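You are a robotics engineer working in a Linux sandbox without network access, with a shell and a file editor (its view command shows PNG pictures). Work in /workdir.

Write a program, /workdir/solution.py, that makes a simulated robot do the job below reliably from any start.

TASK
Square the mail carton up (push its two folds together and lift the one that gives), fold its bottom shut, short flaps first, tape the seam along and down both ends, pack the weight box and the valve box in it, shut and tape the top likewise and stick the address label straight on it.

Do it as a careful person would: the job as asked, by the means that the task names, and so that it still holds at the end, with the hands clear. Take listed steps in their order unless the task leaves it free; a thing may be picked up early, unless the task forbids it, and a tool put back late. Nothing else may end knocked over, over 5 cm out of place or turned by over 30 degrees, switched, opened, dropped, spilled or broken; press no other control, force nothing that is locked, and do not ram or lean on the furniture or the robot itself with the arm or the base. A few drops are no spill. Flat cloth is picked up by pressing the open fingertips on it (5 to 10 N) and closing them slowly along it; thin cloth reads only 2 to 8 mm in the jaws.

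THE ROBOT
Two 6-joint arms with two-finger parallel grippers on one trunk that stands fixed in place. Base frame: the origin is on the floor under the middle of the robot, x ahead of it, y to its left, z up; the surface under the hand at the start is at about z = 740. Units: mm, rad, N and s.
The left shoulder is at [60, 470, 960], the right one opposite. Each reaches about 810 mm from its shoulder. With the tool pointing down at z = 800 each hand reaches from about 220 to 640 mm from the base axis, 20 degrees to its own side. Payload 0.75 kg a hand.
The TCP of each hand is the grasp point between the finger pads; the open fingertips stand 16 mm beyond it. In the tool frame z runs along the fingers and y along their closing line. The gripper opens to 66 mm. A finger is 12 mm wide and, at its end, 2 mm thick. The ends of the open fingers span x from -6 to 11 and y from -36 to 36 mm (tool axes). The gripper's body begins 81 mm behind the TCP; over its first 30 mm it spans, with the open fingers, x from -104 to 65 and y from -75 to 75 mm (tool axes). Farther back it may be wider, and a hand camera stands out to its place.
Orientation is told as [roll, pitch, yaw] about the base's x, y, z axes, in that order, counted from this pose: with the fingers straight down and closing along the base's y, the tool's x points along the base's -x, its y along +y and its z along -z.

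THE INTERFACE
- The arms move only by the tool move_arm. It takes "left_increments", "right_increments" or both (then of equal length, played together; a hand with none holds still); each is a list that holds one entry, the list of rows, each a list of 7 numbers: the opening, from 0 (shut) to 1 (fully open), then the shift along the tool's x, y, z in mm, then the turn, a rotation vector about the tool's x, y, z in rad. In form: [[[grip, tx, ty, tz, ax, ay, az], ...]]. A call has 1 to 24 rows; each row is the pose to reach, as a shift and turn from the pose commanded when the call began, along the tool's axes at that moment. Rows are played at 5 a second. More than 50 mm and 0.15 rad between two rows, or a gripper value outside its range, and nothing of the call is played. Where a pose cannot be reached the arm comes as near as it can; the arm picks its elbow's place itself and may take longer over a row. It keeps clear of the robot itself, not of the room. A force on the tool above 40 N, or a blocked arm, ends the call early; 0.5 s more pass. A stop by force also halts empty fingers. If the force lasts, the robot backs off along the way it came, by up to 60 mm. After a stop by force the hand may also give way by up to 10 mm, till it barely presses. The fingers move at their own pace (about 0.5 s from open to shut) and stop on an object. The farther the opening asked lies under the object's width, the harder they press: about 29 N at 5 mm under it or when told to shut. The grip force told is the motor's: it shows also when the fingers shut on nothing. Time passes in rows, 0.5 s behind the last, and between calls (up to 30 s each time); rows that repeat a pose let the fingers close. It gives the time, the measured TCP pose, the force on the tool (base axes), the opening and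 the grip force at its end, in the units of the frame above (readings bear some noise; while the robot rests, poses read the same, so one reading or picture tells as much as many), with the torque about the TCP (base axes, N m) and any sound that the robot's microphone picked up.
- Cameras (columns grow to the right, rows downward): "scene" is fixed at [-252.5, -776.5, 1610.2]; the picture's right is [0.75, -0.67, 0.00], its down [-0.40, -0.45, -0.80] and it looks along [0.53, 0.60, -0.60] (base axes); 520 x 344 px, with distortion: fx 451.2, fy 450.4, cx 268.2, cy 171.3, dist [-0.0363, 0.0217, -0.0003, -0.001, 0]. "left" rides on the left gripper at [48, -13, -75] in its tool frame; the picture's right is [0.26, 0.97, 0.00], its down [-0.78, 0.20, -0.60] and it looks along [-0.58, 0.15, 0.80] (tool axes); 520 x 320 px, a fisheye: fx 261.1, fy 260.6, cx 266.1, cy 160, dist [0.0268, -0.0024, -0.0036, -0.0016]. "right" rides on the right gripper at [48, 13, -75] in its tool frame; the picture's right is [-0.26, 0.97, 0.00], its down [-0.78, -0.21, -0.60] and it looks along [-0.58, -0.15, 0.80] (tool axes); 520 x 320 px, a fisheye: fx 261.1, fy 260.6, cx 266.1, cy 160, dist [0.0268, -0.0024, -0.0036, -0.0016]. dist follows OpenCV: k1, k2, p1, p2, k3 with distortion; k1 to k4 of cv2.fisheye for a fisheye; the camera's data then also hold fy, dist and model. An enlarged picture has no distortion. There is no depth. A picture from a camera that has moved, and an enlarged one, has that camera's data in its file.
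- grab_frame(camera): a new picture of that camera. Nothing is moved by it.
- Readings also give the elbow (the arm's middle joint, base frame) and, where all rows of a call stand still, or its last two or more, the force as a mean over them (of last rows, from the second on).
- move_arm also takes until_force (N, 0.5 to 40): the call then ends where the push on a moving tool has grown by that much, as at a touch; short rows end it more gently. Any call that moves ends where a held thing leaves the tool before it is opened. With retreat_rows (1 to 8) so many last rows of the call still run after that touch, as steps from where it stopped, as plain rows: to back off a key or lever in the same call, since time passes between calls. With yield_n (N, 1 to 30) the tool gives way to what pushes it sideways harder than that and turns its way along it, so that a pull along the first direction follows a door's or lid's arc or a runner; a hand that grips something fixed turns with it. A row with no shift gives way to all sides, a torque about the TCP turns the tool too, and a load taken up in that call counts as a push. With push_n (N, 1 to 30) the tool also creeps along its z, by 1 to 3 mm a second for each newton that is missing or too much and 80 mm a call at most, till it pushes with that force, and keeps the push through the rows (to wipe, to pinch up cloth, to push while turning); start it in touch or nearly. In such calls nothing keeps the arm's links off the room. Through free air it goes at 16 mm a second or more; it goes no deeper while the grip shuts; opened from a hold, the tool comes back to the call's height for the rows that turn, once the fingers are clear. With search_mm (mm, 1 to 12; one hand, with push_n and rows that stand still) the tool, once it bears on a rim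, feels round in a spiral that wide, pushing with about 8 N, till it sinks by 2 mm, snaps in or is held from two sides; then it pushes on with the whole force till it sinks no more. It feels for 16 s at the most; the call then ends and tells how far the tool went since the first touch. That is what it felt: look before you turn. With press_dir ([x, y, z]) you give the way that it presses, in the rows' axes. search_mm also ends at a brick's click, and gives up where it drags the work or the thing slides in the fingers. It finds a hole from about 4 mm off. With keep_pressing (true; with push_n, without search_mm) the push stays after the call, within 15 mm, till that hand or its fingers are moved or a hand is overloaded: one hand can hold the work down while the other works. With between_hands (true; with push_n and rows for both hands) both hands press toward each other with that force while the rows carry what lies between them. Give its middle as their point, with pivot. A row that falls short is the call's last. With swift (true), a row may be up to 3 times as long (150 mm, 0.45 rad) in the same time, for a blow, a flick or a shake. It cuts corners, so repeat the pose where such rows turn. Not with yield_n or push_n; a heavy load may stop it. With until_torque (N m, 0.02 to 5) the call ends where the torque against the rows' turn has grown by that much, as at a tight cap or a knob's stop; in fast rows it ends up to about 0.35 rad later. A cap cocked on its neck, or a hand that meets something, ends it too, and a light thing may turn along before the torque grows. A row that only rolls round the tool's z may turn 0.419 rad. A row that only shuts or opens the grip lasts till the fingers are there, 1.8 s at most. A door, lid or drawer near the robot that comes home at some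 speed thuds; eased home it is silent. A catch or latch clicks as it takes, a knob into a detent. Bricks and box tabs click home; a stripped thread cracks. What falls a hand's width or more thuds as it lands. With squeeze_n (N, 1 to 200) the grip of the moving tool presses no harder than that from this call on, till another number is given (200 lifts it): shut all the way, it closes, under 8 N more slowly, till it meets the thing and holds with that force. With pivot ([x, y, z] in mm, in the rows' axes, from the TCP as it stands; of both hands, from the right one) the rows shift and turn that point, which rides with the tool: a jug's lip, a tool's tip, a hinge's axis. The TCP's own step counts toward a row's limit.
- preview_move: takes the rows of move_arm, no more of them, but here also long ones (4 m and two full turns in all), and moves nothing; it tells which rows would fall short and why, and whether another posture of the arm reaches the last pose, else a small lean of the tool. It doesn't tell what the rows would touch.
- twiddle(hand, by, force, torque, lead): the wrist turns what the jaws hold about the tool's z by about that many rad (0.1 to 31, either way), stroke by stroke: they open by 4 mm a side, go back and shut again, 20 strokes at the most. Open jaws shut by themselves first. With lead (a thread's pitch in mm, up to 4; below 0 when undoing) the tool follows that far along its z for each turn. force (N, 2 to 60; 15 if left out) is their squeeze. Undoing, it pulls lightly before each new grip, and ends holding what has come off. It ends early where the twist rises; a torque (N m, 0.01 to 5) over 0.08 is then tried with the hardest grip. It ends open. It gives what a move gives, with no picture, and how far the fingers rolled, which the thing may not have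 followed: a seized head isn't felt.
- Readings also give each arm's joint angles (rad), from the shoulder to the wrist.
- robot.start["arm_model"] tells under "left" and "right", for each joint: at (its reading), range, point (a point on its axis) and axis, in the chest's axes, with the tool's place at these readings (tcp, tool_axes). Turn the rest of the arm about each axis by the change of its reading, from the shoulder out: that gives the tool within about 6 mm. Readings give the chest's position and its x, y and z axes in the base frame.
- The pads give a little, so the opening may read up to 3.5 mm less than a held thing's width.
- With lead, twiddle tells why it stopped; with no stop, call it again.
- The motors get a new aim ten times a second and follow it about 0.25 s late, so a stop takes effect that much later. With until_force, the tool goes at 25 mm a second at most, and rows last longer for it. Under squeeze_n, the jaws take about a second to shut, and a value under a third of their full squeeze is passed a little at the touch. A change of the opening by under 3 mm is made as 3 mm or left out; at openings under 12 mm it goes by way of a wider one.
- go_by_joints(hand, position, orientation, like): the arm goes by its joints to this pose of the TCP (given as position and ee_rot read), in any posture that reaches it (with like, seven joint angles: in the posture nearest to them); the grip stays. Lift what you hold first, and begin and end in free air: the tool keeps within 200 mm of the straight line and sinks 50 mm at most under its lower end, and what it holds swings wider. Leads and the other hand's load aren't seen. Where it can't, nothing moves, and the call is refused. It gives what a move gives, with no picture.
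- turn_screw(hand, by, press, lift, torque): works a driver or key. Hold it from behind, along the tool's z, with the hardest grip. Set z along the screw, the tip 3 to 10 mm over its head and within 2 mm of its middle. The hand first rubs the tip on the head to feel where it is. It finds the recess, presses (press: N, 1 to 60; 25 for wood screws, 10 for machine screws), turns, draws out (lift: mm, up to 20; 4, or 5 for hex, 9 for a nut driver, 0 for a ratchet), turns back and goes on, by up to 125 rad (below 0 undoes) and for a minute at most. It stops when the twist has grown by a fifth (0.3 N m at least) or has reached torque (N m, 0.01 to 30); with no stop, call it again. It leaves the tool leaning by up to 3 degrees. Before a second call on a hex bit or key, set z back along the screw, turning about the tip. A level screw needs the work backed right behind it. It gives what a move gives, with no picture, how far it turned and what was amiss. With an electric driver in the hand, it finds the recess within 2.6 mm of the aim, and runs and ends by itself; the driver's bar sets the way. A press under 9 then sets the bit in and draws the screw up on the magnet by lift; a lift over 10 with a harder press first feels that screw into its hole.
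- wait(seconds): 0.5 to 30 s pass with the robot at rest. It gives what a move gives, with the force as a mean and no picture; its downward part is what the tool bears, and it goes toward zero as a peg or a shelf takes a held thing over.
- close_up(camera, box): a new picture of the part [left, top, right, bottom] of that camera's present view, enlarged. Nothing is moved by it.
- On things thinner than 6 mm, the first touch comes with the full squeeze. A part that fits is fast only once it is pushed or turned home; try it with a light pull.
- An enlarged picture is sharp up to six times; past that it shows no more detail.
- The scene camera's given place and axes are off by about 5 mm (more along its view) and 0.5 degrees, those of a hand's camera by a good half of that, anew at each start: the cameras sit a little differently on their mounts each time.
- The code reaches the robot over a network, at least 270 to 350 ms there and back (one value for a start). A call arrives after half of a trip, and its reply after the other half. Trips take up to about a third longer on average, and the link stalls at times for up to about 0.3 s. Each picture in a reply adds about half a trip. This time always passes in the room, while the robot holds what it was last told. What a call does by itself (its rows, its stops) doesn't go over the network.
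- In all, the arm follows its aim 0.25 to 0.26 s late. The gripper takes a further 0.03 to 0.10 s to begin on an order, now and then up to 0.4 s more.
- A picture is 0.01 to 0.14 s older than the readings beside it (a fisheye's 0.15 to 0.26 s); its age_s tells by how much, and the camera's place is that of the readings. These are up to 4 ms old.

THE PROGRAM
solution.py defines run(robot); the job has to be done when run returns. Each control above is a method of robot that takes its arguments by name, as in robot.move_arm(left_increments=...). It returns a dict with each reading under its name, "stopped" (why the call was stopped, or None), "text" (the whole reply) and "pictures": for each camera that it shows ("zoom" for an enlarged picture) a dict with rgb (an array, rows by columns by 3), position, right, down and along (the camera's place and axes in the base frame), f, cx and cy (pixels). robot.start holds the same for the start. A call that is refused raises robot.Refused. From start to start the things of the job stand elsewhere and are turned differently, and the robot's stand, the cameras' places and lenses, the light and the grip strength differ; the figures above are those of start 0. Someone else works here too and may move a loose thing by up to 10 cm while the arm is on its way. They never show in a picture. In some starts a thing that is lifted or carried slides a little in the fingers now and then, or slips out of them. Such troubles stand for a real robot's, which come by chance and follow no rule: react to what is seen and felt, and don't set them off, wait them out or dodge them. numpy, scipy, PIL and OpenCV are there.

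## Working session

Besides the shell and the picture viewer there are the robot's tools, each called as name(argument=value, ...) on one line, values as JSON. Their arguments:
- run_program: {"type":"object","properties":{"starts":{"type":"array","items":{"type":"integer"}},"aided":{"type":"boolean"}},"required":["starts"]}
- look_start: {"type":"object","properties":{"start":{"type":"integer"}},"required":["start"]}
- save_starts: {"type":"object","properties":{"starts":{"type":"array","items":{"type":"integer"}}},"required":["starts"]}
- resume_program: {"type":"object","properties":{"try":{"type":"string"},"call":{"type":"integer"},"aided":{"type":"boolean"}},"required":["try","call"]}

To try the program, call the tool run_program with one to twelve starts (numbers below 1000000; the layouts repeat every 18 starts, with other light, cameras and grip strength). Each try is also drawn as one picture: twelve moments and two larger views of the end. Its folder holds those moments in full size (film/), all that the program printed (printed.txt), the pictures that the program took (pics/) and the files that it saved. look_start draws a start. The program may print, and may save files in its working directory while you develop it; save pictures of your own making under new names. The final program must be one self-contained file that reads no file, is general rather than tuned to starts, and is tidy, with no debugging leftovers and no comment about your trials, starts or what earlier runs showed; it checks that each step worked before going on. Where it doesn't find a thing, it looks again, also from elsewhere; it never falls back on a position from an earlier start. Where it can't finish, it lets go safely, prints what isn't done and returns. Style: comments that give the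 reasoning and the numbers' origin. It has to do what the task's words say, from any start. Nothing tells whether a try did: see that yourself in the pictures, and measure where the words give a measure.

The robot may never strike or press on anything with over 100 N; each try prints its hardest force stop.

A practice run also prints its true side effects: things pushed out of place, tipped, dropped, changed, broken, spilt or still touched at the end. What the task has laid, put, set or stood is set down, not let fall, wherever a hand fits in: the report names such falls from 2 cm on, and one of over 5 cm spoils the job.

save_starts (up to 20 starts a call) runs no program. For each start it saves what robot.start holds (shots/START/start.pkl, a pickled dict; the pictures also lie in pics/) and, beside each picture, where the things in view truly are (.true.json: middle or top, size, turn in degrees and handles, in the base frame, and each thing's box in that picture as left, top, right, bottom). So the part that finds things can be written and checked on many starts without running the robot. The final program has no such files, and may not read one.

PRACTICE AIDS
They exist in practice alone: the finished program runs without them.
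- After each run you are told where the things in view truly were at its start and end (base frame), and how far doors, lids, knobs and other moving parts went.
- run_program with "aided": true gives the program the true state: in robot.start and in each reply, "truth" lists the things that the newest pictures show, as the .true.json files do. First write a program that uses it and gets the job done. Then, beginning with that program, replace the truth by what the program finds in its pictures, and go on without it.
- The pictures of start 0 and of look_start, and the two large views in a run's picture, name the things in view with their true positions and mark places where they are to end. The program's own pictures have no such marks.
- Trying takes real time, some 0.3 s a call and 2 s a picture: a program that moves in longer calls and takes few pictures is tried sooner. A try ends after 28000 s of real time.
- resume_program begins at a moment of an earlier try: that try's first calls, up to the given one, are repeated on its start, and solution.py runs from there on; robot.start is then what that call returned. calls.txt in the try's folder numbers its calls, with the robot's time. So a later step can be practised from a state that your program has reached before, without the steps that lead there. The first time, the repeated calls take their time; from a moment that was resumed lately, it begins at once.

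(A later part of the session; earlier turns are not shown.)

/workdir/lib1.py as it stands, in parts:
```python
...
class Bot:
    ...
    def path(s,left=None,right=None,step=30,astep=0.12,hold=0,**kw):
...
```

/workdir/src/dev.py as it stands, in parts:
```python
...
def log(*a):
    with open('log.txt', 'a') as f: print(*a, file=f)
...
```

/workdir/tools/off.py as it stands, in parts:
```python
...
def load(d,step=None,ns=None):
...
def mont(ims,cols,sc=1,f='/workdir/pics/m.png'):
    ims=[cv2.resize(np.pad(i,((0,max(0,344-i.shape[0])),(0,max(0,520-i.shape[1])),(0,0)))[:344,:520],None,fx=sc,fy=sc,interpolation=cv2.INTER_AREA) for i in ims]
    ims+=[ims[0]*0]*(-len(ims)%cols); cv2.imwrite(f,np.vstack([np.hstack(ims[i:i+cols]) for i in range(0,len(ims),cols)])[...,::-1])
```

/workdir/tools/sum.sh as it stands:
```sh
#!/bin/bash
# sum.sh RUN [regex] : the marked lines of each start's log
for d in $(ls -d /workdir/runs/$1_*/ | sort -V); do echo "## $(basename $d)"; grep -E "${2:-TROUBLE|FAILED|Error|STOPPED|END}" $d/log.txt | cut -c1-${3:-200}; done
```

```bash
cd /workdir && cat > tools/lg.sh <<'E'
#!/bin/bash
# lg.sh RUN START FROMSTEP [TOSTEP] [cols]: log lines of steps, without picture calls and plain travel
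f=$(ls -d /workdir/runs/$1_start$2)/log.txt
awk -v a=$3 -v b=${4:-$3} '/^===== [0-9]/{on=($2>=a && $2<=b)} on' $f | grep -vE '^[0-9]+ [0-9]+ (grab|clos)' | sed -E 's/ g66\.[0-9]//g; s/attempt:[0-9]+\///; s/\/follow:[0-9]+//' | cut -c1-${5:-190}
E
chmod +x tools/lg.sh; tools/sum.sh 071 '@|=====' 170; tools/lg.sh 071 3 3 | head -40
```

```text
## 071_start0
===== 0 find the things cpu 0
@ cal err [-4.9 -2.7 -0.5] err [-4.  -1.3 -0.4] err [-4.7 -0.6  0.3] err [-4.5 -1.5  0. ] err [-3.5 -2.4  0.4]
===== 1 put the boxes aside cpu 13
@ look valve box [270 157 61] err [-5.7 -0.6 -0.5] n284 w0.01 s0.3 |
@ carry valve box {'goal': array([365. , 456.5,   1.6]), 'grasp': Grasp(shift=0, pitch=0.15, turn=0, lean=0), 'back': 0, 'up': 10} 12.0
@ look weight box [394 183 -78] err [-3.5 -2.1 -0.4] n183 w0.01 s0.3 |
@ carry weight box {'goal': array([365. , 231.5,   0. ]), 'grasp': Grasp(shift=0, pitch=0.15, turn=0, lean=0), 'back': 0, 'up': 10} 12.0
===== 2 lay the carton out cpu 14
===== 3 square the carton up cpu 14
@ look carton [356 -50 5 2] err [-4.9 -3.7 -0.4] n468 w0.05 s0.5 | C[361, -46, 742] y5 t0 bb0 bt0 fb0 ft0 lb0 lt0 lw2 rb-0 rt-0
@ look carton [363 -119 3 92] err [-4.2 -2.2 0.3] n570 w0.00 s0.3 | K[367 -114 829] y3 t0 bb0 bt0 fb0 ft0 lb-0 lt-0 lw92 rb-0 rt0
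===== 4 stand it on end cpu 17
@ look carton [362 -121 3 93] err [-4.9 -4. 0.2] n236 w0.00 s1.1 | K[367 -114 829] y3 t0 bb0 bt0 fb0 ft0 lb-0 lt-0 lw92 rb-0 rt0
===== 5 fold the short bottom flaps cpu 19
@ look carton [401 -186 25 0 1 2 1] err [-3.9 -1.8 -0.2] n511 w0.00 s0.3 | K[405 -184 876] y25 t90 bb0 bt1 fb0 ft0 lb-0 lt-0 lw90 rb-0 rt0
===== 6 shut and tape the bottom cpu 21
@ look carton [401 -184 25 -1 92 2 1] err [-3.3 -2.4 -0. ] n507 w0.00 s0.3 | K[404 -182 876] y25 t90 bb0 bt1 fb0 ft0 lb89 lt-0 lw89 rb94 rt0
@ look tape gun [453 -503 24] err [-4.1 -3.1 0.4] n357 w0.00 s0.4 |
@ look tape gun [453 -504 24] err [-3.6 -3.7 -0. ] n319 w0.00 s0.2 |
@ look carton [400 -185 25 0 92 1 2] err [-4.6 -3.3 -0.2] n216 w0.00 s0.9 | K[404 -182 876] y25 t90 bb0 bt1 fb0 ft0 lb89 lt-0 lw89 rb94 rt0
@ look carton [412 -215 28 0 91 2 1] err [-3.8 -2.2 -0.3] n439 w0.00 s0.3 | K[416 -213 876] y28 t90 bb0 bt0 fb0 ft0 lb89 lt-0 lw90 rb93 rt0
@ look carton [415 -214 39 -2 90 91 88] err [-3. -1.7 0.7] n242 w0.00 s0.6 | K[418 -212 876] y39 t90 bb90 bt-0 fb90 ft1 lb91 lt-0 lw88 rb93 rt0
@ look tape gun [456 -544 23] err [-4.1 -2.8 0.1] n321 w0.00 s0.5 |
@ look tape gun [456 -545 23] err [-3.7 -3.9 -0.2] n274 w0.00 s0.2 |
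@ held [ 51.  -50.  -16.6  -4.4] n 244 w0.00 sig [0.3 0.4 0.1 0.3] est c [ 34.8 -16.6  36.1] h [-20.5   1.  -32.3] true c [ 31.  -17.6  37.6] h [-25.1   0.3 -36.8]
@ TROUBLE the tape did not take all along ['seal:412', 'check:-1384']
@ look carton [415 -214 39 -2 90 89 92] err [-3.2 -1.7 0.4] n424 w0.00 s0.3 | K[418 -212 876] y39 t90 bb90 bt-1 fb90 ft1 lb91 lt-0 lw88 rb93 rt0
@ TROUBLE a place is out of reach ['seal:385', 'bring:196', 'handle:172', 'approach:-148', 'check:-1384']
@ look carton [415 -214 39 -2 89 94 91] err [-3.2 -1.5 0.7] n428 w0.00 s0.3 | K[418 -213 876] y39 t90 bb90 bt-1 fb90 ft1 lb91 lt-0 lw88 rb93
@ TROUBLE a place is out of reach ['seal:385', 'bring:196', 'handle:172', 'approach:-148', 'check:-1384']
@ look carton [415 -214 39 -2 89 103 89] err [-3.2 -1.7 0.8] n412 w0.00 s0.3 | K[418 -212 876] y39 t90 bb90 bt-1 fb90 ft1 lb91 lt-0 lw88 rb93 rt0
@ TROUBLE a place is out of reach ['seal:385', 'bring:196', 'handle:172', 'approach:-148', 'check:-1384']
===== FAILED     check(room > -6, 'a place is out of reach')
## 071_start3
===== 0 find the things cpu 0
@ cal err [-3.6  0.4 -0.3] err [-2.1 -0.2  0.2] err [-2.6  1.4 -0.6] err [-3.6  0.5 -0.2] err [-4.3  0.5 -0.2]
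===== 1 put the boxes aside cpu 14
@ look valve box [275 148 63] err [-2.3 0.9 -0.6] n264 w0.01 s0.3 |
@ carry valve box {'goal': array([365. , 440.5,   0. ]), 'grasp': Grasp(shift=0, pitch=0.15, turn=0, lean=0), 'back': 0, 'up': 10} 12.0
@ look weight box [418 183 73] err [-2.2 0.1 0.3] n263 w0.01 s0.2 |
@ carry weight box {'goal': array([365. , 260.5,   0. ]), 'grasp': Grasp(shift=45, pitch=0.4, turn=3.141592653589793, lean=0), 'back': 0, 'up': 10} 12.0
===== 2 lay the carton out cpu 18
@ look carton [386 -114 0 2] err [-3.9 0.5 -0.2] n664 w0.00 s0.3 | C[390, -115, 742] y0 t0 bb0 bt0 fb0 ft0 lb0 lt0 lw2 rb-0 rt-0
@ look carton [359 -92 -1 2] unseen n865 w0.00 s0.3 | bb0 bt0 fb0 ft0 lb0 lt0 lw2 rb-0 rt-0
===== 3 square the carton up cpu 23
@ look carton [359 -92 0 2] err [-3.3 -0.2 -0.3] n495 w0.03 s0.4 | C[362, -92, 742] y0 t0 bb0 bt0 fb0 ft0 lb0 lt0 lw2 rb-0
@ TROUBLE an arm was stopped on its way ['square_up:264', 'follow:27', 'move:-1121', 'play:-1150', 'check:-1384']
@ look carton [359 -93 -1 2] unseen n774 w0.00 s0.3 | bb0 bt0 fb0 ft0 lb0 lt0 lw2 rb-0 rt-0
@ look carton [358 -92 0 2] err [-3.7 -0.1 -0.2] n483 w0.04 s0.4 | C[362, -92, 742] y0 t0 bb0 bt0 fb0 ft0 lb0 lt0 lw2 rb-0
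@ TROUBLE the fold did not give ['square_up:271', 'check:-1384']
@ look carton [358 -107 0 1] err [-3.1 -0.7 -0.2] n870 w0.00 s0.3 | C[361, -106, 742] y0 t0 bb0 bt0 fb-0 ft-0 lb0 lt0 lw2 rb0
@ look carton [358 -106 0 2] err [-3.3 -0.3 0.2] n496 w0.04 s0.4 | C[361, -106, 742] y0 t0 bb0 bt0 fb-0 ft-0 lb0 lt0 lw2 rb0
@ TROUBLE an arm was stopped on its way ['square_up:259', 'follow:27', 'move:-1121', 'play:-1150', 'check:-1384']
@ look carton [358 -107 0 1] err [-3. -0.6 -0.2] n842 w0.00 s0.3 | C[361, -106, 742] y0 t0 bb0 bt0 fb-0 ft-0 lb0 lt0 lw2 rb0 rt0
@ look carton [358 -106 0 2] err [-3.4 -0.2 0.2] n451 w0.03 s0.4 | C[361, -106, 742] y0 t0 bb0 bt0 fb-0 ft-0 lb0 lt0 lw2 rb0
@ TROUBLE an arm was stopped on its way ['square_up:259', 'follow:27', 'move:-1121', 'play:-1150', 'check:-1384']
===== FAILED     check(not reply['stopped'], 'an arm was stopped on its way')
## 071_start10
===== 0 find the things cpu 0
@ cal err [ 2.1  0.9 -0.5] err [1.3 0.5 0.2] err [ 0.8  0.3 -0.5] err [ 0.5  0.7 -0.4] err [ 2.5 -0.   0.3]
===== 1 put the boxes aside cpu 14
@ look valve box [261 -11 82] err [1.5 -0.2 -0.5] n319 w0.01 s0.2 |
@ carry valve box {'goal': array([300., 355.,   0.]), 'grasp': Grasp(shift=30, pitch=0.15, turn=3.141592653589793, lean=0), 'back': 0, 'up': 10} 11.206066758395878
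@ look weight box [364 66 84] err [0.7 0. -0.4] n152 w0.02 s0.3 |
@ carry weight box {'goal': array([365., 220.,   0.]), 'grasp': Grasp(shift=0, pitch=0.15, turn=0, lean=-0.25), 'back': 0, 'up': 10} 12.0
@ TROUBLE a finger landed on the weight box ['clear_boxes:112', 'carry:93', 'take_box:53', 'arrived:31', 'check:-1384']
@ look weight box [368 62 84] err [1.4 0.9 0.5] n159 w0.01 s0.3 |
@ look weight box [368 62 84] err [0.7 0.6 -0.1] n172 w0.01 s0.3 |
@ carry weight box {'goal': array([365., 220.,   0.]), 'grasp': Grasp(shift=0, pitch=0.15, turn=0, lean=-0.25), 'back': 0, 'up': 10} 12.0
===== 2 lay the carton out cpu 17
@ look carton [435 -191 -23 2] err [1.9 -0.5 -0.7] n462 w0.01 s0.2 | C[433, -191, 742] y-22 t0 bb0 bt0 fb0 lb0 lt0 lw2 rb-0 rt-0
@ look carton [413 -162 5 2] err [1.9 -0.1 0.3] n820 w0.00 s0.3 | C[411, -162, 742] y5 t0 bb0 bt0 fb0 ft0 lb0 lt0 lw2 rb-0
@ TROUBLE the carton did not slide along ['lay_out:240', 'check:-1384']
@ look carton [413 -162 5 2] err [2.3 -0.2 0.2] n830 w0.00 s0.3 | C[411, -162, 742] y5 t0 bb0 bt0 fb0 lb0 lt0 lw2 rb-0 rt-0
@ look carton [414 -161 5 2] err [2.8 1.1 0.1] n589 w0.00 s0.2 | C[411, -162, 742] y5 t0 bb0 bt0 fb0 ft0 lb0 lt0 lw2 rb-0 rt-0
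@ look carton [358 -200 -1 2] unseen n867 w0.01 s0.3 | bb0 bt0 fb0 ft0 lb0 lt0 lw2 rb-0 rt-0
===== 3 square the carton up cpu 84
@ look carton [358 -200 0 2] err [1.9 -0.8 -0.4] n503 w0.05 s0.4 | C[356, -199, 742] y0 t0 bb0 bt0 fb0 ft0 lb0 lt0 lw2 rb-0 rt-0
@ TROUBLE an arm was stopped on its way ['square_up:259', 'follow:27', 'move:-1121', 'play:-1150', 'check:-1384']
@ look carton [358 -200 -1 2] err [2.1 -0.7 -0.6] n829 w0.00 s0.3 | C[356, -199, 742] y0 t0 bb0 bt0 fb0 ft0 lb0 lt0 lw2 rb-0 rt-0
@ TROUBLE an arm fell short ['square_up:251', 'approach:-147', 'travel:-156', 'swing:-1112', 'arrive:-1100', 'check:-1384']
@ look carton [358 -199 0 1] err [1.7 -0.1 -0.4] n765 w0.00 s0.3 | C[356, -199, 742] y0 t0 bb0 bt0 fb0 ft0 lb0 lt0 lw2 rb-0
@ look carton [358 -200 0 2] err [1.7 -0.6 -0.3] n480 w0.04 s0.4 | C[356, -199, 742] y0 t0 bb0 bt0 fb0 ft0 lb0 lt0 lw2 rb-0 rt-0
@ TROUBLE an arm was stopped on its way ['square_up:259', 'follow:27', 'move:-1121', 'play:-1150', 'check:-1384']
@ look carton [358 -199 -1 2] err [1.9 -0.3 -0.6] n874 w0.00 s0.3 | C[356, -199, 742] y0 t0 bb0 bt0 fb0 ft0 lb0 lt0 lw2 rb-0
@ look carton [358 -200 0 2] err [1.8 -0.5 -0.4] n476 w0.01 s0.3 | C[356, -199, 742] y0 t0 bb0 bt0 fb0 ft0 lb0 lt0 lw2 rb-0 rt-0
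@ TROUBLE an arm was stopped on its way ['square_up:259', 'follow:27', 'move:-1121', 'play:-1150', 'check:-1384']
===== FAILED     check(not reply['stopped'], 'an arm was stopped on its way')
===== 3 square the carton up cpu 23
94 223 square_up:251 l[362 56 882] e[1 1 -2] F[7 -8 -1] g38.8
95 227 square_up:251 r[357 -370 895] e[-1 1 0] F[1 1 4]
96 229 square_up:252 l[363 54 774] e[2 0 0] F[1 -3 3] g38.8 r[359 -371 784] e[1 0 -1] F[3 1 3]
97 230 square_up:253 l[359 56 770] e[-2 2 -3] F[7 -7 -5] g38.8 r[356 -371 783] e[-1 0 -2] F[5 0 -6]
98 231 square_up:253 l[360 55 774] e[-1 1 0] F[-1 1 -5] g38.8 r[356 -370 785] e[-1 0 0] F[4 0 -5]
@ look carton [359 -92 0 2] err [-3.3 -0.2 -0.3] n495 w0.03 s0.4 | C[362, -92, 742] y0 t0 bb0 bt0 fb0 ft0 lb0 lt0 lw2 rb-0
102 236 square_up:259 l[360 55 756] e[1 0 7] F[-2 8 13] g39.2 r[362 -369 765] e[3 2 8] F[-19 -8 34] g65.8
103 237 square_up:264 l[360 55 756] e[0 0 0] F[-1 1 7] g39.5 r[362 -369 766] e[0 0 0] F[-1 -2 8] g65.5 STOPPED stopped in row 1 (right hand): the force on the tool passed its limit at 40 N (
@ TROUBLE an arm was stopped on its way ['square_up:264', 'follow:27', 'move:-1121', 'play:-1150', 'check:-1384']
104 240 recover:498 l[363 54 783] e[2 -1 10] F[-1 0 -5] g38.8 r[360 -370 792] e[3 1 7] F[5 1 -4]
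105 241 recover:503/back_out:494 r[363 -371 808] e[3 0 7] F[-3 0 -6]
106 242 recover:503/back_out:494 l[364 56 803] e[1 1 10] F[6 -8 -6] g38.8
107 246 recover:509/rest:35 l[329 432 1050] e[-2 4 3] F[7 -2 1]
108 249 recover:509/rest:35 r[320 -557 1055] e[-6 -1 5] F[0 0 -5] | C[362, -92, 742] y0 t0 bb0 bt0 rb-0
109 253 square_up:243 l[153 -82 978] e[0 4 12] F[-2 14 -4] | C[362, -92, 742] y0 t0 bb0 bt0 fb0 ft0 lb0 lt0 lw2 rb-0
110 257 square_up:243 r[257 -343 1003] e[0 -3 5] F[6 4 3]
@ look carton [359 -93 -1 2] unseen n774 w0.00 s0.3 | bb0 bt0 fb0 ft0 lb0 lt0 lw2 rb-0 rt-0
114 263 square_up:251 l[363 54 894] e[1 1 11] F[8 -9 -2] g40.2
115 266 square_up:251 r[358 -371 902] e[0 0 7] F[2 1 3]
116 268 square_up:252 l[364 52 785] e[3 -1 12] F[1 -2 3] g40.2 r[361 -371 793] e[3 0 8] F[2 1 4]
117 270 square_up:253 l[361 54 774] e[0 0 1] F[1 0 2] g40.2 r[357 -371 785] e[0 0 0] F[3 0 2]
@ look carton [358 -92 0 2] err [-3.7 -0.1 -0.2] n483 w0.04 s0.4 | C[362, -92, 742] y0 t0 bb0 bt0 fb0 ft0 lb0 lt0 lw2 rb-0
121 274 square_up:259 l[361 53 756] e[2 -1 7] F[1 3 18] g40.9 r[361 -371 765] e[2 0 8] F[-17 -8 35] g65.8
122 276 square_up:264 l[358 56 770] e[-1 2 -2] F[5 -4 -5] g40.2 r[361 -371 787] e[1 -1 0] F[-1 0 -5]
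123 278 square_up:264 l[360 47 756] e[1 0 2] F[-5 8 4] g40.2 r[360 -362 779] e[1 1 0] F[-5 -2 4]
124 279 square_up:265 r[359 -363 778] e[0 0 -1] F[-5 -1 2]
125 281 square_up:266 l[360 23 756] e[2 2 1] F[-6 9 3] g40.2 r[359 -340 779] e[0 1 0] F[-6 -2 3] | C[361, -105, 742] y0 t0 bb0 bt0 fb0 ft0 lb0 lt0 lw2 rb-0
126 284 square_up:268 l[360 22 757] e[2 1 1] F[6 -8 -3] g40.2 r[359 -333 835] e[-1 -1 -1] F[-2 0 -6] | C[361, -106, 742] y0 t0 bb0 bt0 fb0 ft0 lb0 lt0 lw2 rb-0
@ TROUBLE the fold did not give ['square_up:271', 'check:-1384']
127 290 recover:498 l[360 56 768] e[1 2 0] F[2 -1 3] g40.2 r[358 -371 781] e[-1 0 -1] F[2 0 3] | C[361, -106, 742] y0 t0 bb0 bt0 fb-0 ft-0 lb0 lt0 lw2 rb0
128 294 recover:498 l[363 54 773] e[2 1 0] F[-1 1 -5] g40.2 r[357 -372 785] e[-1 -1 0] F[6 1 -6]
129 295 recover:503/back_out:494 r[356 -374 794] e[-1 0 -1] F[-1 0 -5]
130 296 recover:503/back_out:494 l[365 55 784] e[2 -1 1] F[2 -2 -5] g40.2
131 300 recover:509/rest:35 l[330 429 1045] e[-1 1 -2] F[7 -1 2]
132 302 recover:509/rest:35 r[321 -558 1051] e[-5 -3 0] F[0 0 -5] | C[361, -106, 742] y0 t0 bb0 bt0 rb0
133 307 square_up:243 l[320 10 997] e[-2 0 0] F[-8 13 -6] | C[361, -106, 742] y0 t0 bb0 bt0 fb-0 ft-0 lb0 lt0 lw2 rb0
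134 312 square_up:243 r[167 -182 995] e[1 -1 -3] F[0 1 4]
@ look carton [358 -107 0 1] err [-3.1 -0.7 -0.2] n870 w0.00 s0.3 | C[361, -106, 742] y0 t0 bb0 bt0 fb-0 ft-0 lb0 lt0 lw2 rb0
138 320 square_up:251 l[358 41 883] e[0 1 -1] F[8 -10 -2] g39.9
```

```bash
cd /workdir && tools/lg.sh 071 0 3 6 175 | grep -v "^@ look" | head -120
```

```text
===== 3 square the carton up cpu 14
73 176 square_up:251 l[344 99 882] e[0 2 -2] F[-6 6 0] g41.0 | C[361, -46, 742] y5 t0 bb0 bt0 fb0 ft0 lb0 lt0 lw2
74 179 square_up:251 r[380 -327 893] e[0 0 -2] F[3 0 3] | C[361, -46, 742] y5 t0 bb0 bt0 fb0 ft0 lb0 lt0 lw2 rb-0 rt-0
75 181 square_up:252 l[343 97 772] e[-2 0 -2] F[0 -1 3] g41.0 r[380 -324 783] e[0 2 -2] F[2 0 2]
76 182 square_up:253 l[344 98 772] e[0 0 -1] F[6 -6 -5] g41.0 r[379 -326 783] e[0 0 -2] F[5 2 -6]
77 183 square_up:253 r[380 -327 785] e[0 0 0] F[-2 1 -6]
81 188 square_up:259 l[345 97 757] e[0 0 8] F[-12 18 22] g39.5 r[382 -327 764] e[2 0 7] F[-16 -8 28] g65.7
82 190 square_up:264 l[343 97 772] e[-1 0 -2] F[2 -2 -6] g38.5 r[382 -329 784] e[2 -2 0] F[-2 0 -6]
83 192 square_up:264 l[346 87 757] e[1 -1 2] F[-5 7 6] g38.5 r[381 -319 776] e[1 1 0] F[-6 -2 4]
84 193 square_up:265 r[380 -319 774] e[0 0 -1] F[0 0 3]
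85 194 square_up:265 r[379 -319 775] e[-1 0 -1] F[4 1 -5]
86 195 square_up:265 r[380 -320 777] e[0 0 1] F[4 3 -5]
87 196 square_up:265 r[380 -320 775] e[0 0 -1] F[2 0 4]
88 198 square_up:266 l[352 76 757] e[5 13 1] F[-14 30 19] g38.9 r[383 -311 774] e[5 -14 -1] F[-7 -19 7] | C[363, -48, 742] y4 t0 bb0 bt0 fb0 ft0 lb0 lt0 lw2 rb-0 rt-0
89 201 square_up:268 l[353 74 757] e[6 11 0] F[3 8 7] g38.9 r[382 -301 835] e[5 -12 0] F[0 -14 -3] | C[364, -50, 742] y4 t0 bb0 bt0 fb0 ft0 lb0 lt0 lw23 rb-0 rt-0
90 207 square_up:268 l[363 31 757] e[12 11 2] F[-2 18 16] g38.4 r[376 -205 938] e[5 -3 10] F[-4 -6 10] g65.7 | K[372 -105 832] y3 t2 bb0 bt-0 fb0 ft0 lb0 lt-0 lw89 rb-0 rt-0
91 208 square_up:274 r[375 -188 938] e[5 0 15] F[-5 -6 15] g65.3 | K[371 -97 832] y3 t2 bb0 bt-0 fb0 ft0 lb0 lt-0 lw95 rb-0 rt-0
92 211 square_up:275 l[346 72 846] e[0 1 -2] F[-1 2 -5] g38.5 | K[371 -97 828] y3 t0 bb0 bt0 fb0 ft0 lb0 lt-0 lw93 rb-0 rt-0
93 215 square_up:276/rest:35 l[325 418 1045] e[0 1 -3] F[2 0 -4]
94 218 square_up:277 r[361 -90 893] e[0 0 5] F[-6 -6 2] g65.7 | C[367, -113, 742] y3 t0 bb0 bt0 fb0 ft0 lb0 lt-0 lw134 rb-0 rt-0
95 243 wait: square_up:279 | C[367, -113, 742] y3 t0 bb0 bt0 fb0 ft0 lb-0 lt-0 lw134 rb-0 rt0
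96 268 wait: square_up:279 | C[367, -113, 742] y3 t0 bb0 bt0 fb0 ft-0 lb-0 lt-0 lw134 rb-0 rt0
97 272 square_up:280 r[370 -204 938] e[0 0 4] F[7 5 2] g65.9 | K[367 -112 828] y3 t0 bb0 bt0 fb0 ft0 lb-0 lt-0 lw93 rb-0 rt0
98 275 square_up:280 r[375 -257 1008] e[0 -4 0] F[-1 0 -6] | K[367 -114 829] y3 t0 bb0 bt0 fb0 ft0 lb-0 lt-0 lw92 rb-0 rt0
99 279 square_up:281 l[257 7 1029] e[0 2 -2] F[-6 13 -6]
100 282 square_up:281 r[217 -225 1008] e[2 -3 0] F[5 6 3]
===== 4 stand it on end cpu 17
104 292 stand_up:287/handle:172 l[345 50 1010] e[0 1 -2] F[5 -5 -4] g61.0
105 293 stand_up:287/handle:172 l[345 50 940] e[0 2 -3] F[2 -2 3] g61.0
106 299 stand_up:287/handle:172 r[324 -313 1080] e[-3 0 -1] F[-7 0 -1] g59.0
107 301 stand_up:287/handle:172 r[363 -282 943] e[-1 0 1] F[-7 -1 3] g59.0
108 303 handle:173 l[346 37 851] e[0 0 -2] F[-3 4 4] g61.0 r[363 -270 854] e[-1 0 2] F[-5 0 5] g59.0
109 304 stand_up:287/handle:174 l[346 36 852] e[1 0 -1] F[4 -4 -6] g61.0 r[364 -269 851] e[0 0 -1] F[3 -1 2] g59.0
113 307 handle:177 l[345 36 852] e[0 0 -1] F[1 -1 -4] g61.0 r[363 -270 851] e[0 1 -2] F[4 1 0] g59.0
114 309 handle:177 l[348 23 851] e[1 1 -1] F[-2 16 -2] g61.0 r[362 -257 851] e[0 0 -2] F[3 -15 0] g59.0 | K[367 -115 829] y3 t0 bb0 bt0 fb0 ft0 lb-0 lt-0 lw91 rb-0 rt0
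115 311 handle:181 l[347 23 878] e[1 1 -5] F[4 7 -9] g61.0 r[362 -256 882] e[0 1 -1] F[5 -12 -8] g59.1 | K[367 -114 857] y3 t1 bb0 bt0 fb0 ft0 lb-0 lt-0 lw89 rb-0 rt0
116 316 handle:181 l[364 -48 911] e[1 1 -3] F[-9 18 3] g60.9 r[481 -303 913] e[0 -1 -1] F[-6 -10 2] g59.0 | K[405 -183 904] y25 t90 bb0 bt0 fb0 ft0 lb-0 lt-0 lw90 rb-0 rt0
117 318 handle:181 l[363 -49 883] e[0 0 -1] F[-9 16 5] g60.9 r[482 -303 885] e[1 -1 1] F[-6 -9 6] g59.4 | K[405 -184 877] y25 t90 bb0 bt0 fb0 ft0 lb-0 lt-0 lw90 rb-0 rt0
118 321 handle:186 l[351 -22 942] e[1 1 -2] F[4 -6 -6] g61.0 r[493 -330 944] e[0 -1 0] F[-2 1 -5] g59.0 | K[405 -184 876] y25 t90 bb0 bt1 fb0 lb-0 lt-0 lw90 rb-0 rt0
===== 5 fold the short bottom flaps cpu 19
119 327 fold_short:307/bring:190 l[256 34 1079] e[0 0 -3] F[-4 9 -5] | K[405 -184 876] y25 t90 bb0 bt1 fb0 ft0 lb-0 lw90 rb-0 rt0
120 329 fold_short:307/bring:190 l[269 -23 1025] e[-2 1 -1] F[-4 11 -4] | K[405 -184 876] y25 t90 bb0 bt1 fb0 lb-0 lt-0 lw90 rb-0 rt0
121 336 fold_short:307/bring:190 r[340 -409 1063] e[-1 -2 -2] F[-6 -2 -6] | K[405 -184 876] y25 t90 bb0 fb0 ft0 lb-0 lt-0 lw90 rb-0 rt0
122 338 fold_short:307/bring:190 r[258 -256 1078] e[0 -4 -3] F[-4 -5 -5] | K[405 -184 876] y25 t90 bb0 bt1 fb0 ft0 lb-0 lt-0 lw90 rb-0 rt0
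126 343 fold_short:308/fold:298 l[321 -13 1018] e[0 1 -2] F[5 -10 1] g38.4
127 348 fold_short:308/fold:298 r[479 -358 1025] e[-1 -2 4] F[10 0 2] g40.0 | K[405 -184 876] y25 t90 bb0 bt1 fb0 lb-0 lt-0 lw90 rb-0 rt0
128 349 fold:299 l[334 -43 989] e[-1 1 -1] F[-4 8 -1] g38.4 r[466 -327 992] e[0 -2 1] F[12 1 1] g40.0 | K[405 -184 876] y25 t90 bb0 bt1 fb0 ft0 lb-0 lt-0 lw90 rb-0 rt0
129 350 fold_short:308/fold:300 l[335 -44 990] e[0 -1 0] F[-4 9 -2] g38.4 r[465 -325 991] e[-1 1 0] F[-11 -2 -3] g40.0
130 356 fold:302 l[366 -109 903] e[0 0 -4] F[-7 13 -1] g38.4 r[435 -260 906] e[-1 1 -1] F[2 2 6] g40.0 | K[405 -183 876] y25 t90 bb0 bt1 fb0 ft0 lb138 lt-0 lw90 rb136 rt0
131 358 fold:302 l[363 -103 897] e[1 -3 3] F[2 -1 3] g38.4 r[439 -268 894] e[-1 1 -1] F[1 3 5] g39.9 | K[404 -182 876] y25 t90 bb0 bt1 fb0 ft0 lb147 lt-0 lw89 rb153 rt0
132 370 wait: fold_short:309
133 372 fold_short:310 l[368 -117 949] e[0 -1 0] F[9 -16 1] g38.4 r[432 -254 950] e[-1 0 0] F[-2 1 -5] g40.0 | K[404 -182 876] y25 t90 bb0 bt1 fb0 ft0 lb90 lt-0 lw89 rb94 rt0
134 375 fold_short:310 l[355 -84 1054] e[0 1 -1] F[1 -2 -4] g38.4 r[445 -285 1054] e[-2 0 -2] F[-6 -1 -4] g40.0 | K[404 -182 876] y25 t90 bb0 bt1 fb0 ft0 lb89 lt-0 lw89 rb94 r
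===== 6 shut and tape the bottom cpu 21
135 378 seal:385/bring:190 l[271 -23 1026] e[0 0 0] F[-3 12 -5]
136 382 seal:385/bring:190 r[258 -253 1081] e[-1 -1 0] F[5 4 5]
140 395 handle:170/take_gun:324 r[300 -467 940] e[0 1 -1] F[7 1 2] | K[404 -182 876] y25 t90 bb0 fb0 ft0 lb89 lt-0 lw89 rb94 rt0
143 401 handle:170/take_gun:326 r[423 -536 880] e[1 0 -1] F[-7 1 1] g59.0
144 402 take_gun:327 r[423 -536 806] e[1 0 0] F[2 -1 3] g59.0
147 405 take_gun:333 r[422 -536 803] e[0 1 -3] F[-4 1 2] g59.0
148 407 take_gun:333 r[423 -537 769] e[1 0 -2] F[2 -1 4] g59.0
149 411 handle:170/take_gun:335 r[423 -537 768] e[1 0 -3] F[0 0 4] g22.1
150 416 take_gun:337 r[421 -535 914] e[-1 2 -7] F[8 -3 -7] g21.9
151 418 handle:170/take_gun:338 r[421 -536 915] e[-1 1 -6] F[8 -3 -6] g21.7
152 420 handle:171/lay_gun:351 r[421 -574 914] e[-1 2 -7] F[-5 5 -4] g21.7
153 426 lay_gun:352 r[423 -576 770] e[1 1 -1] F[1 -1 6] g21.8
154 428 lay_gun:355 r[423 -576 770] e[1 1 -1] F[2 0 0] g59.7
155 431 lay_gun:356 r[424 -575 879] e[2 2 -2] F[-1 1 -5] g59.7
156 436 bring:196/handle:172 l[310 7 1033] e[2 0 -1] F[-3 7 1] g59.4
157 439 bring:196/handle:172 l[331 -36 896] e[1 -1 0] F[-3 5 4] g59.4 | K[404 -182 876] y25 t90 bb0 bt1 fb0 ft0 lb89 lt-0 lw89 rb94
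158 444 bring:196/handle:172 r[351 -530 1027] e[0 1 -3] F[-6 2 -5] g59.7
159 450 bring:196/handle:172 r[471 -333 895] e[0 1 -1] F[-10 1 2] g59.7 | K[404 -182 876] y25 t90 bb0 bt1 fb0 ft0 lb89 lt-0 lw89 rb94 rt0
160 451 handle:173 l[337 -46 845] e[2 -1 -1] F[-2 6 4] g59.4 r[467 -322 845] e[1 1 -1] F[-10 0 4] g59.7
161 452 bring:196/handle:174 l[336 -46 846] e[1 -1 0] F[4 -6 -7] g59.4 r[467 -323 845] e[1 1 -1] F[8 0 -5] g59.7
162 454 bring:196/handle:174 r[466 -323 847] e[0 0 1] F[10 0 -7] g59.7
166 456 handle:177 l[335 -47 846] e[0 -1 0] F[2 -3 -5] g59.4 r[464 -324 847] e[0 0 1] F[11 -1 -7] g59.7
167 458 handle:177 l[341 -60 846] e[0 -2 0] F[-10 20 -1] g59.3 r[459 -314 847] e[0 -3 1] F[11 -14 -3] g59.7 | K[405 -184 876] y26 t90 bb0 bt1 fb0 ft0 lb89 lt-0 lw89 rb93 rt0
168 459 handle:181 l[341 -60 846] e[0 -2 0] F[-9 19 -2] g59.2 r[459 -314 847] e[0 -3 1] F[11 -15 -2] g59.7
169 461 handle:181 l[346 -92 845] e[1 -1 -1] F[-10 19 7] g59.4 r[476 -340 847] e[1 -2 1] F[-3 -9 5] g59.7 | K[416 -212 876] y28 t90 bb0 bt1 fb0 ft0 lb89 lt-0 lw90 rb93 rt0
170 462 handle:181 l[346 -92 845] e[1 -1 -1] F[-9 20 7] g59.4 r[476 -340 847] e[1 -3 1] F[-4 -10 4] g59.7 | K[416 -213 876] y28 t90 bb0 bt0 fb0 ft0 lb89 lt-0 lw90 rb93 rt0
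171 465 handle:186 l[331 -65 906] e[1 -1 0] F[4 -7 -7] g59.4 r[489 -363 907] e[-1 0 1] F[-2 1 -3] g59.7
172 471 seal:385/bring:197 l[271 -16 1067] e[1 -1 -1] F[-4 10 -6]
173 473 seal:385/bring:197 l[281 -50 1026] e[0 0 -1] F[-6 13 -5]
174 479 seal:385/bring:197 r[339 -468 1056] e[-4 -2 -4] F[0 0 -4] g65.7
175 482 seal:385/bring:197 r[262 -276 1076] e[-2 -5 -5] F[-1 -2 -6] g65.7
179 489 seal:387/fold:298 l[511 -85 1050] e[0 0 -1] F[-12 14 -4] | K[416 -213 876] y28 t90 bb0 bt0 fb0 ft0 lb89 lt-0 lw90 rb93
180 493 seal:387/fold:298 r[258 -249 1052] e[-3 -3 -2] F[0 0 4] g65.7
181 494 fold:299 l[509 -86 1008] e[-2 -1 2] F[4 -6 4] r[258 -250 1006] e[-3 -4 -3] F[1 0 4] g65.7 | K[416 -213 876] y28 t90 bb0 bt0 fb0 ft0 lb89 lt-0 lw90 rb93 rt0
182 495 seal:387/fold:300 l[511 -86 1006] e[0 -1 -1] F[-11 12 -3] r[259 -247 1005] e[-2 -1 -4] F[-6 -3 -3] g65.7 | K[416 -213 876] y28 t90 bb0 bt0 fb0 ft0 lb89 lt-0 lw90 rb93
183 496 seal:387/fold:300 r[260 -246 1009] e[-1 1 0] F[-1 -1 -5] g65.7
184 502 fold:302 l[434 -128 945] e[2 1 -1] F[-7 12 4] r[340 -202 946] e[-1 2 1] F[2 1 8] g65.7 | K[420 -211 876] y39 t90 bb90 bt1 fb89 ft-0 lb90 lt-0 lw88 rb93 rt0
185 504 seal:388 r[374 -265 945] e[0 1 -1] F[-7 -1 7] g65.7 | K[420 -211 876] y39 t90 bb90 bt1 fb90 ft-0 lb90 lt-0 lw88 rb93 rt0
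186 508 seal:388 l[381 -157 945] e[0 -1 0] F[2 -4 23] | K[418 -212 876] y39 t90 bb90 bt-0 fb90 ft1 lb91 lt-0 lw88 rb93 rt0
187 512 seal:388 r[413 -341 1034] e[0 0 -2] F[-9 1 -4] g65.7
188 516 seal:390 r[266 -272 1040] e[0 0 0] F[6 5 4] g65.7
192 522 seal:391/take_gun:324 r[307 -496 941] e[2 0 -1] F[7 0 0] g65.7
195 529 seal:391/take_gun:326 r[395 -548 905] e[2 0 -2] F[-7 2 0] g59.7
196 532 seal:391/take_gun:326 r[427 -576 879] e[3 1 -2] F[-8 2 0] g59.7
197 534 take_gun:327 r[427 -577 805] e[3 0 -1] F[2 -1 3] g59.7
198 535 seal:391/take_gun:328 r[425 -576 804] e[0 0 -2] F[8 -2 -4] g59.7
199 536 seal:391/take_gun:328 r[423 -576 806] e[-1 1 0] F[9 -1 -3] g59.7
202 538 take_gun:333 r[422 -576 806] e[-2 1 0] F[-4 0 -4] g59.7
203 540 take_gun:333 r[425 -577 770] e[0 0 -1] F[1 -1 4] g59.7
204 544 seal:391/take_gun:335 r[423 -576 768] e[-1 1 -3] F[-1 0 3] g21.8
205 549 take_gun:337 r[422 -575 914] e[-2 3 -7] F[8 -3 -8] g21.8
206 551 seal:391/take_gun:338 r[423 -574 916] e[-2 3 -5] F[8 -3 -6] g21.7
207 557 seal:394 r[536 -493 1116] e[-3 0 -7] F[-9 3 -9] g21.7
208 562 seal:394 r[592 -419 1079] e[-3 0 -6] F[2 0 1] g21.7
209 563 seal:395 r[594 -419 1081] e[-1 1 -4] F[-11 0 -8] g21.7
210 564 seal:395 r[595 -419 1082] e[0 1 -3] F[3 -1 -8] g21.7
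211 565 seal:395 r[595 -420 1084] e[0 0 -1] F[0 -1 -10] g21.7
@ held [ 51.  -50.  -16.6  -4.4] n 244 w0.00 sig [0.3 0.4 0.1 0.3] est c [ 34.8 -16.6  36.1] h [-20.5   1.  -32.3] true c [ 31.  -17.6  37.6] h [-25.1   0.3 -36.8]
215 569 seal:397 r[606 -444 1025] e[1 -2 6] F[-14 4 -8] g21.7
216 570 seal:398 r[606 -442 1020] e[1 0 0] F[-2 0 -3] g21.7
217 572 seal:405 r[586 -411 1021] e[-1 8 1] F[17 -7 -4] g22.3
218 576 seal:405 r[584 -409 1067] e[-3 10 0] F[1 -4 -9] g22.6 heard: rip, rip
219 580 seal:405 r[568 -396 1087] e[0 -1 -5] F[13 -3 7] g21.8 heard: rip
220 585 seal:405 r[463 -270 1130] e[-2 -1 -1] F[8 1 7] g21.9 heard: rip, rip, rip
221 589 seal:405 l[429 -100 942] e[3 2 2] F[6 -7 21] g0.0 | K[418 -213 876] y39 t90 bb90 bt-1 fb90 lb91 lw88 rb93 rt0
222 595 seal:405 r[318 -91 1106] e[-1 -3 -3] F[0 -9 0] g22.9 heard: rip, rip, rip
```

```bash
cd /workdir && tools/lg.sh 071 0 6 6 175 | grep -v "^@ look" | awk '$1>=222 && $1<=240' | cut -c1-150; ls runs/071_start0/pics | tail -12; tools/lg.sh 071 10 1 3 150 | grep -v "^@ look" | grep -E "take_box|lay_out|TROUBLE|square_up:25[19]" | head -42
```

```text
222 595 seal:405 r[318 -91 1106] e[-1 -3 -3] F[0 -9 0] g22.9 heard: rip, rip, rip
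223 597 seal:405 r[279 -43 1094] e[-3 -1 -10] F[-1 -10 -5] g22.6 heard: rip
224 601 seal:405 r[248 -5 1069] e[-4 -1 0] F[1 0 -1] g21.7
225 603 seal:405 r[262 -17 1069] e[6 -8 0] F[-1 16 -3] g22.4
226 606 seal:405 r[264 -17 1017] e[9 -8 1] F[-3 5 -1] g22.4
227 612 seal:407 r[308 -78 1153] e[-3 0 0] F[-1 0 -9] g22.1 heard: snap
228 614 seal:407 r[318 -91 1180] e[-3 0 0] F[-1 1 -10] g22.1
229 618 seal:408 l[415 -85 997] e[2 2 -3] F[8 -9 -1] g0.0 r[532 -354 1199] e[-2 0 2] F[-11 -1 -14] g21.8
230 625 seal:411/lay_gun:351 r[539 -484 1063] e[2 -1 -5] F[10 -4 -3] g21.7
231 628 seal:411/lay_gun:351 r[425 -556 917] e[3 1 -4] F[8 -5 -6] g21.7
232 633 lay_gun:352 r[425 -556 771] e[3 1 0] F[-1 -1 4] g21.8
233 636 lay_gun:355 r[425 -556 771] e[3 1 0] F[1 -1 1] g59.7
234 638 lay_gun:356 r[427 -555 882] e[5 2 1] F[-2 0 -6] g59.7
235 640 recover:503/back_out:494 r[432 -553 893] e[5 2 1] F[-1 0 -5] g59.7
236 640 recover:503/back_out:494 l[417 -80 1006] e[2 1 -1] F[10 -12 1] g0.0
237 644 recover:509/rest:35 l[329 418 1048] e[3 1 -1] F[6 -1 2] g65.7
238 649 recover:509/rest:35 r[330 -560 1051] e[2 0 1] F[-1 1 -5] g65.7 | K[418 -212 876] y39 t90 bb90 fb90 lb91 rb93 rt0
239 653 seal:385/bring:190 l[251 -89 984] e[1 0 -1] F[-4 16 -4] g65.7 | K[418 -213 876] y39 t90 bb90 bt-1 fb90 lb91 lw88 rb93 rt0
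240 657 seal:385/bring:190 r[315 -333 1041] e[1 0 1] F[0 0 3] g65.7
297_left.json
297_left.png
298_right.json
298_right.png
299_zoom.json
299_zoom.png
309_left.json
309_left.png
310_right.json
310_right.png
311_zoom.json
311_zoom.png
44 124 carry:93/take_box:47 l[264 20 864] e[0 1 -3] F[-3 8 2] g65.9 | C[433, -191, 742] y-22 t0 bb0 bt0 fb0 lb0 lt0 lw2 rt-0
45 126 take_box:48 l[264 17 801] e[0 -2 -4] F[1 -2 3] g65.9 | C[433, -191, 742] y-22 t0 bb0 fb0 ft0 lb0 lt0 lw2 rt-0
46 127 carry:93/take_box:49 l[263 19 800] e[-1 0 -5] F[4 -8 -4] g65.9
47 128 carry:93/take_box:49 l[265 19 807] e[0 0 2] F[0 -1 -5] g65.9
48 129 carry:93/take_box:49 l[263 18 807] e[-1 -1 2] F[-4 7 2] g65.9
49 130 carry:93/take_box:49 l[265 20 803] e[1 1 -2] F[1 -2 3] g65.9
52 133 take_box:52 l[267 19 805] e[2 0 0] F[-4 9 0] g65.9
53 135 take_box:52 l[265 19 777] e[0 1 0] F[1 -2 3] g65.9
54 138 carry:93/take_box:54 l[265 19 777] e[0 0 0] F[-1 0 6] g50.9
55 139 take_box:56 l[265 22 781] e[0 4 -4] F[0 0 -6] g50.9
61 158 carry:93/take_box:47 l[344 388 963] e[-1 2 -3] F[1 -1 -6] g65.9
62 164 carry:93/take_box:47 l[374 365 1023] e[-1 3 -2] F[-5 2 -2] g65.9
63 167 carry:93/take_box:47 l[363 65 866] e[-1 -1 3] F[-4 10 0] g65.9 | C[433, -191, 742] y-22 t0 bt0 fb0 ft0 lb0 lt0 lw2 rt-0
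64 169 take_box:48 l[362 66 810] e[-2 -1 2] F[1 -2 3] g65.9
65 170 carry:93/take_box:49 l[365 67 806] e[1 1 -1] F[0 0 1] g65.9
66 171 carry:93/take_box:49 l[366 66 807] e[1 0 0] F[-3 4 1] g65.9
69 174 take_box:52 l[365 66 806] e[1 0 -1] F[4 -6 -1] g65.9
70 176 take_box:52 l[370 61 800] e[6 -5 27] F[-6 8 31] g65.9
@ TROUBLE a finger landed on the weight box ['clear_boxes:112', 'carry:93', 'take_box:53', 'arrived:31', 'check:-1384']
79 196 carry:93/take_box:47 l[369 63 861] e[1 1 -2] F[-5 9 0] g65.9 | C[433, -191, 742] y-22 t0 bt0 fb0 ft0 lb0 lt0 lw2 rt-0
80 198 take_box:48 l[370 63 806] e[2 1 -1] F[2 -2 3] g65.9
81 199 carry:93/take_box:49 l[368 61 806] e[0 -1 -1] F[-4 10 1] g65.9
82 200 carry:93/take_box:49 l[368 61 806] e[0 -1 -1] F[6 -11 -3] g65.9
85 202 take_box:52 l[368 61 806] e[0 0 -1] F[6 -9 -3] g65.9
86 204 take_box:52 l[368 61 773] e[0 0 0] F[1 -2 3] g65.9
87 207 carry:93/take_box:54 l[367 61 772] e[-1 -1 -1] F[-2 4 3] g58.7
88 209 take_box:56 l[364 63 781] e[-3 1 -7] F[3 -5 -9] g55.9
93 255 lay_out:232 l[377 -54 876] e[-1 0 1] F[-7 11 0] g39.7
94 259 lay_out:232 r[300 -247 874] e[2 -1 -1] F[1 1 5] g40.1
95 261 lay_out:233 l[375 -52 776] e[-3 1 -3] F[-9 13 2] g39.7 r[299 -246 778] e[0 1 -1] F[2 2 4] g40.1
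96 262 lay_out:234 l[379 -54 779] e[2 -1 0] F[1 -1 -4] g39.7
97 263 lay_out:234 l[380 -54 782] e[2 0 2] F[10 -14 -4] g39.7 r[298 -246 777] e[0 0 -3] F[5 5 -6] g40.1
98 264 lay_out:234 l[377 -56 781] e[0 -2 2] F[-9 15 1] g39.7 r[299 -247 779] e[1 -1 -1] F[5 5 -6] g40.1
99 265 lay_out:234 l[377 -55 779] e[-1 -1 -1] F[12 -16 -3] g39.7
103 268 lay_out:236 l[378 -57 781] e[-1 -2 2] F[-10 15 1] g39.7 r[298 -248 780] e[1 -1 0] F[6 6 -6] g40.1
104 270 lay_out:236 l[377 -55 765] e[-1 0 -1] F[5 -8 16] g39.7 r[300 -247 770] e[2 0 4] F[-4 -6 24] g39.7 | C[434, -190, 742] y-23 t0 bb0 bt0 fb0 lb0 
105 276 lay_out:236 l[282 -73 765] e[9 7 -1] F[9 -10 4] g40.3 r[319 -279 770] e[-3 3 4] F[-14 -1 22] g39.3 | C[411, -162, 742] y5 t0 bb0 bt0 fb0 ft0 l
106 279 lay_out:238 l[274 -79 875] e[1 0 0] F[0 0 -4] g39.7 r[321 -282 876] e[-2 0 0] F[0 0 -6] g40.1
107 280 lay_out:239 l[267 -49 985] e[0 2 1] F[1 0 -5] g65.7
108 284 lay_out:239 r[222 -303 1017] e[-2 -1 -1] F[2 0 -5] g65.9 | C[411, -162, 742] y5 t0 bb0 bt0 fb0 ft0 lb0 lt0 lw2 rb-0
@ TROUBLE the carton did not slide along ['lay_out:240', 'check:-1384']
116 303 lay_out:209 l[216 -81 938] e[2 4 1] F[-2 12 -1] g65.7 | C[411, -162, 742] y5 t0 bb0 fb0 ft0 lb0 lt0 lw2 rb-0
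```

```bash
cd /workdir && python3 - <<'E'
import sys; sys.path.insert(0,'tools')
from off import *
V,M,T=load('071_start0')
print([(v.n,v.cam) for v in V][-16:])
mont([v.rgb for v in V if v.n in (212,213,214,241,242,243)],3,1)
E
```

```text
[(193, 'right'), (194, 'scene'), (200, 'right'), (201, 'scene'), (212, 'left'), (213, 'right'), (214, 'scene'), (241, 'left'), (242, 'right'), (243, 'scene'), (253, 'left'), (254, 'right'), (255, 'scene'), (264, 'left'), (265, 'right'), (266, 'scene')]
```

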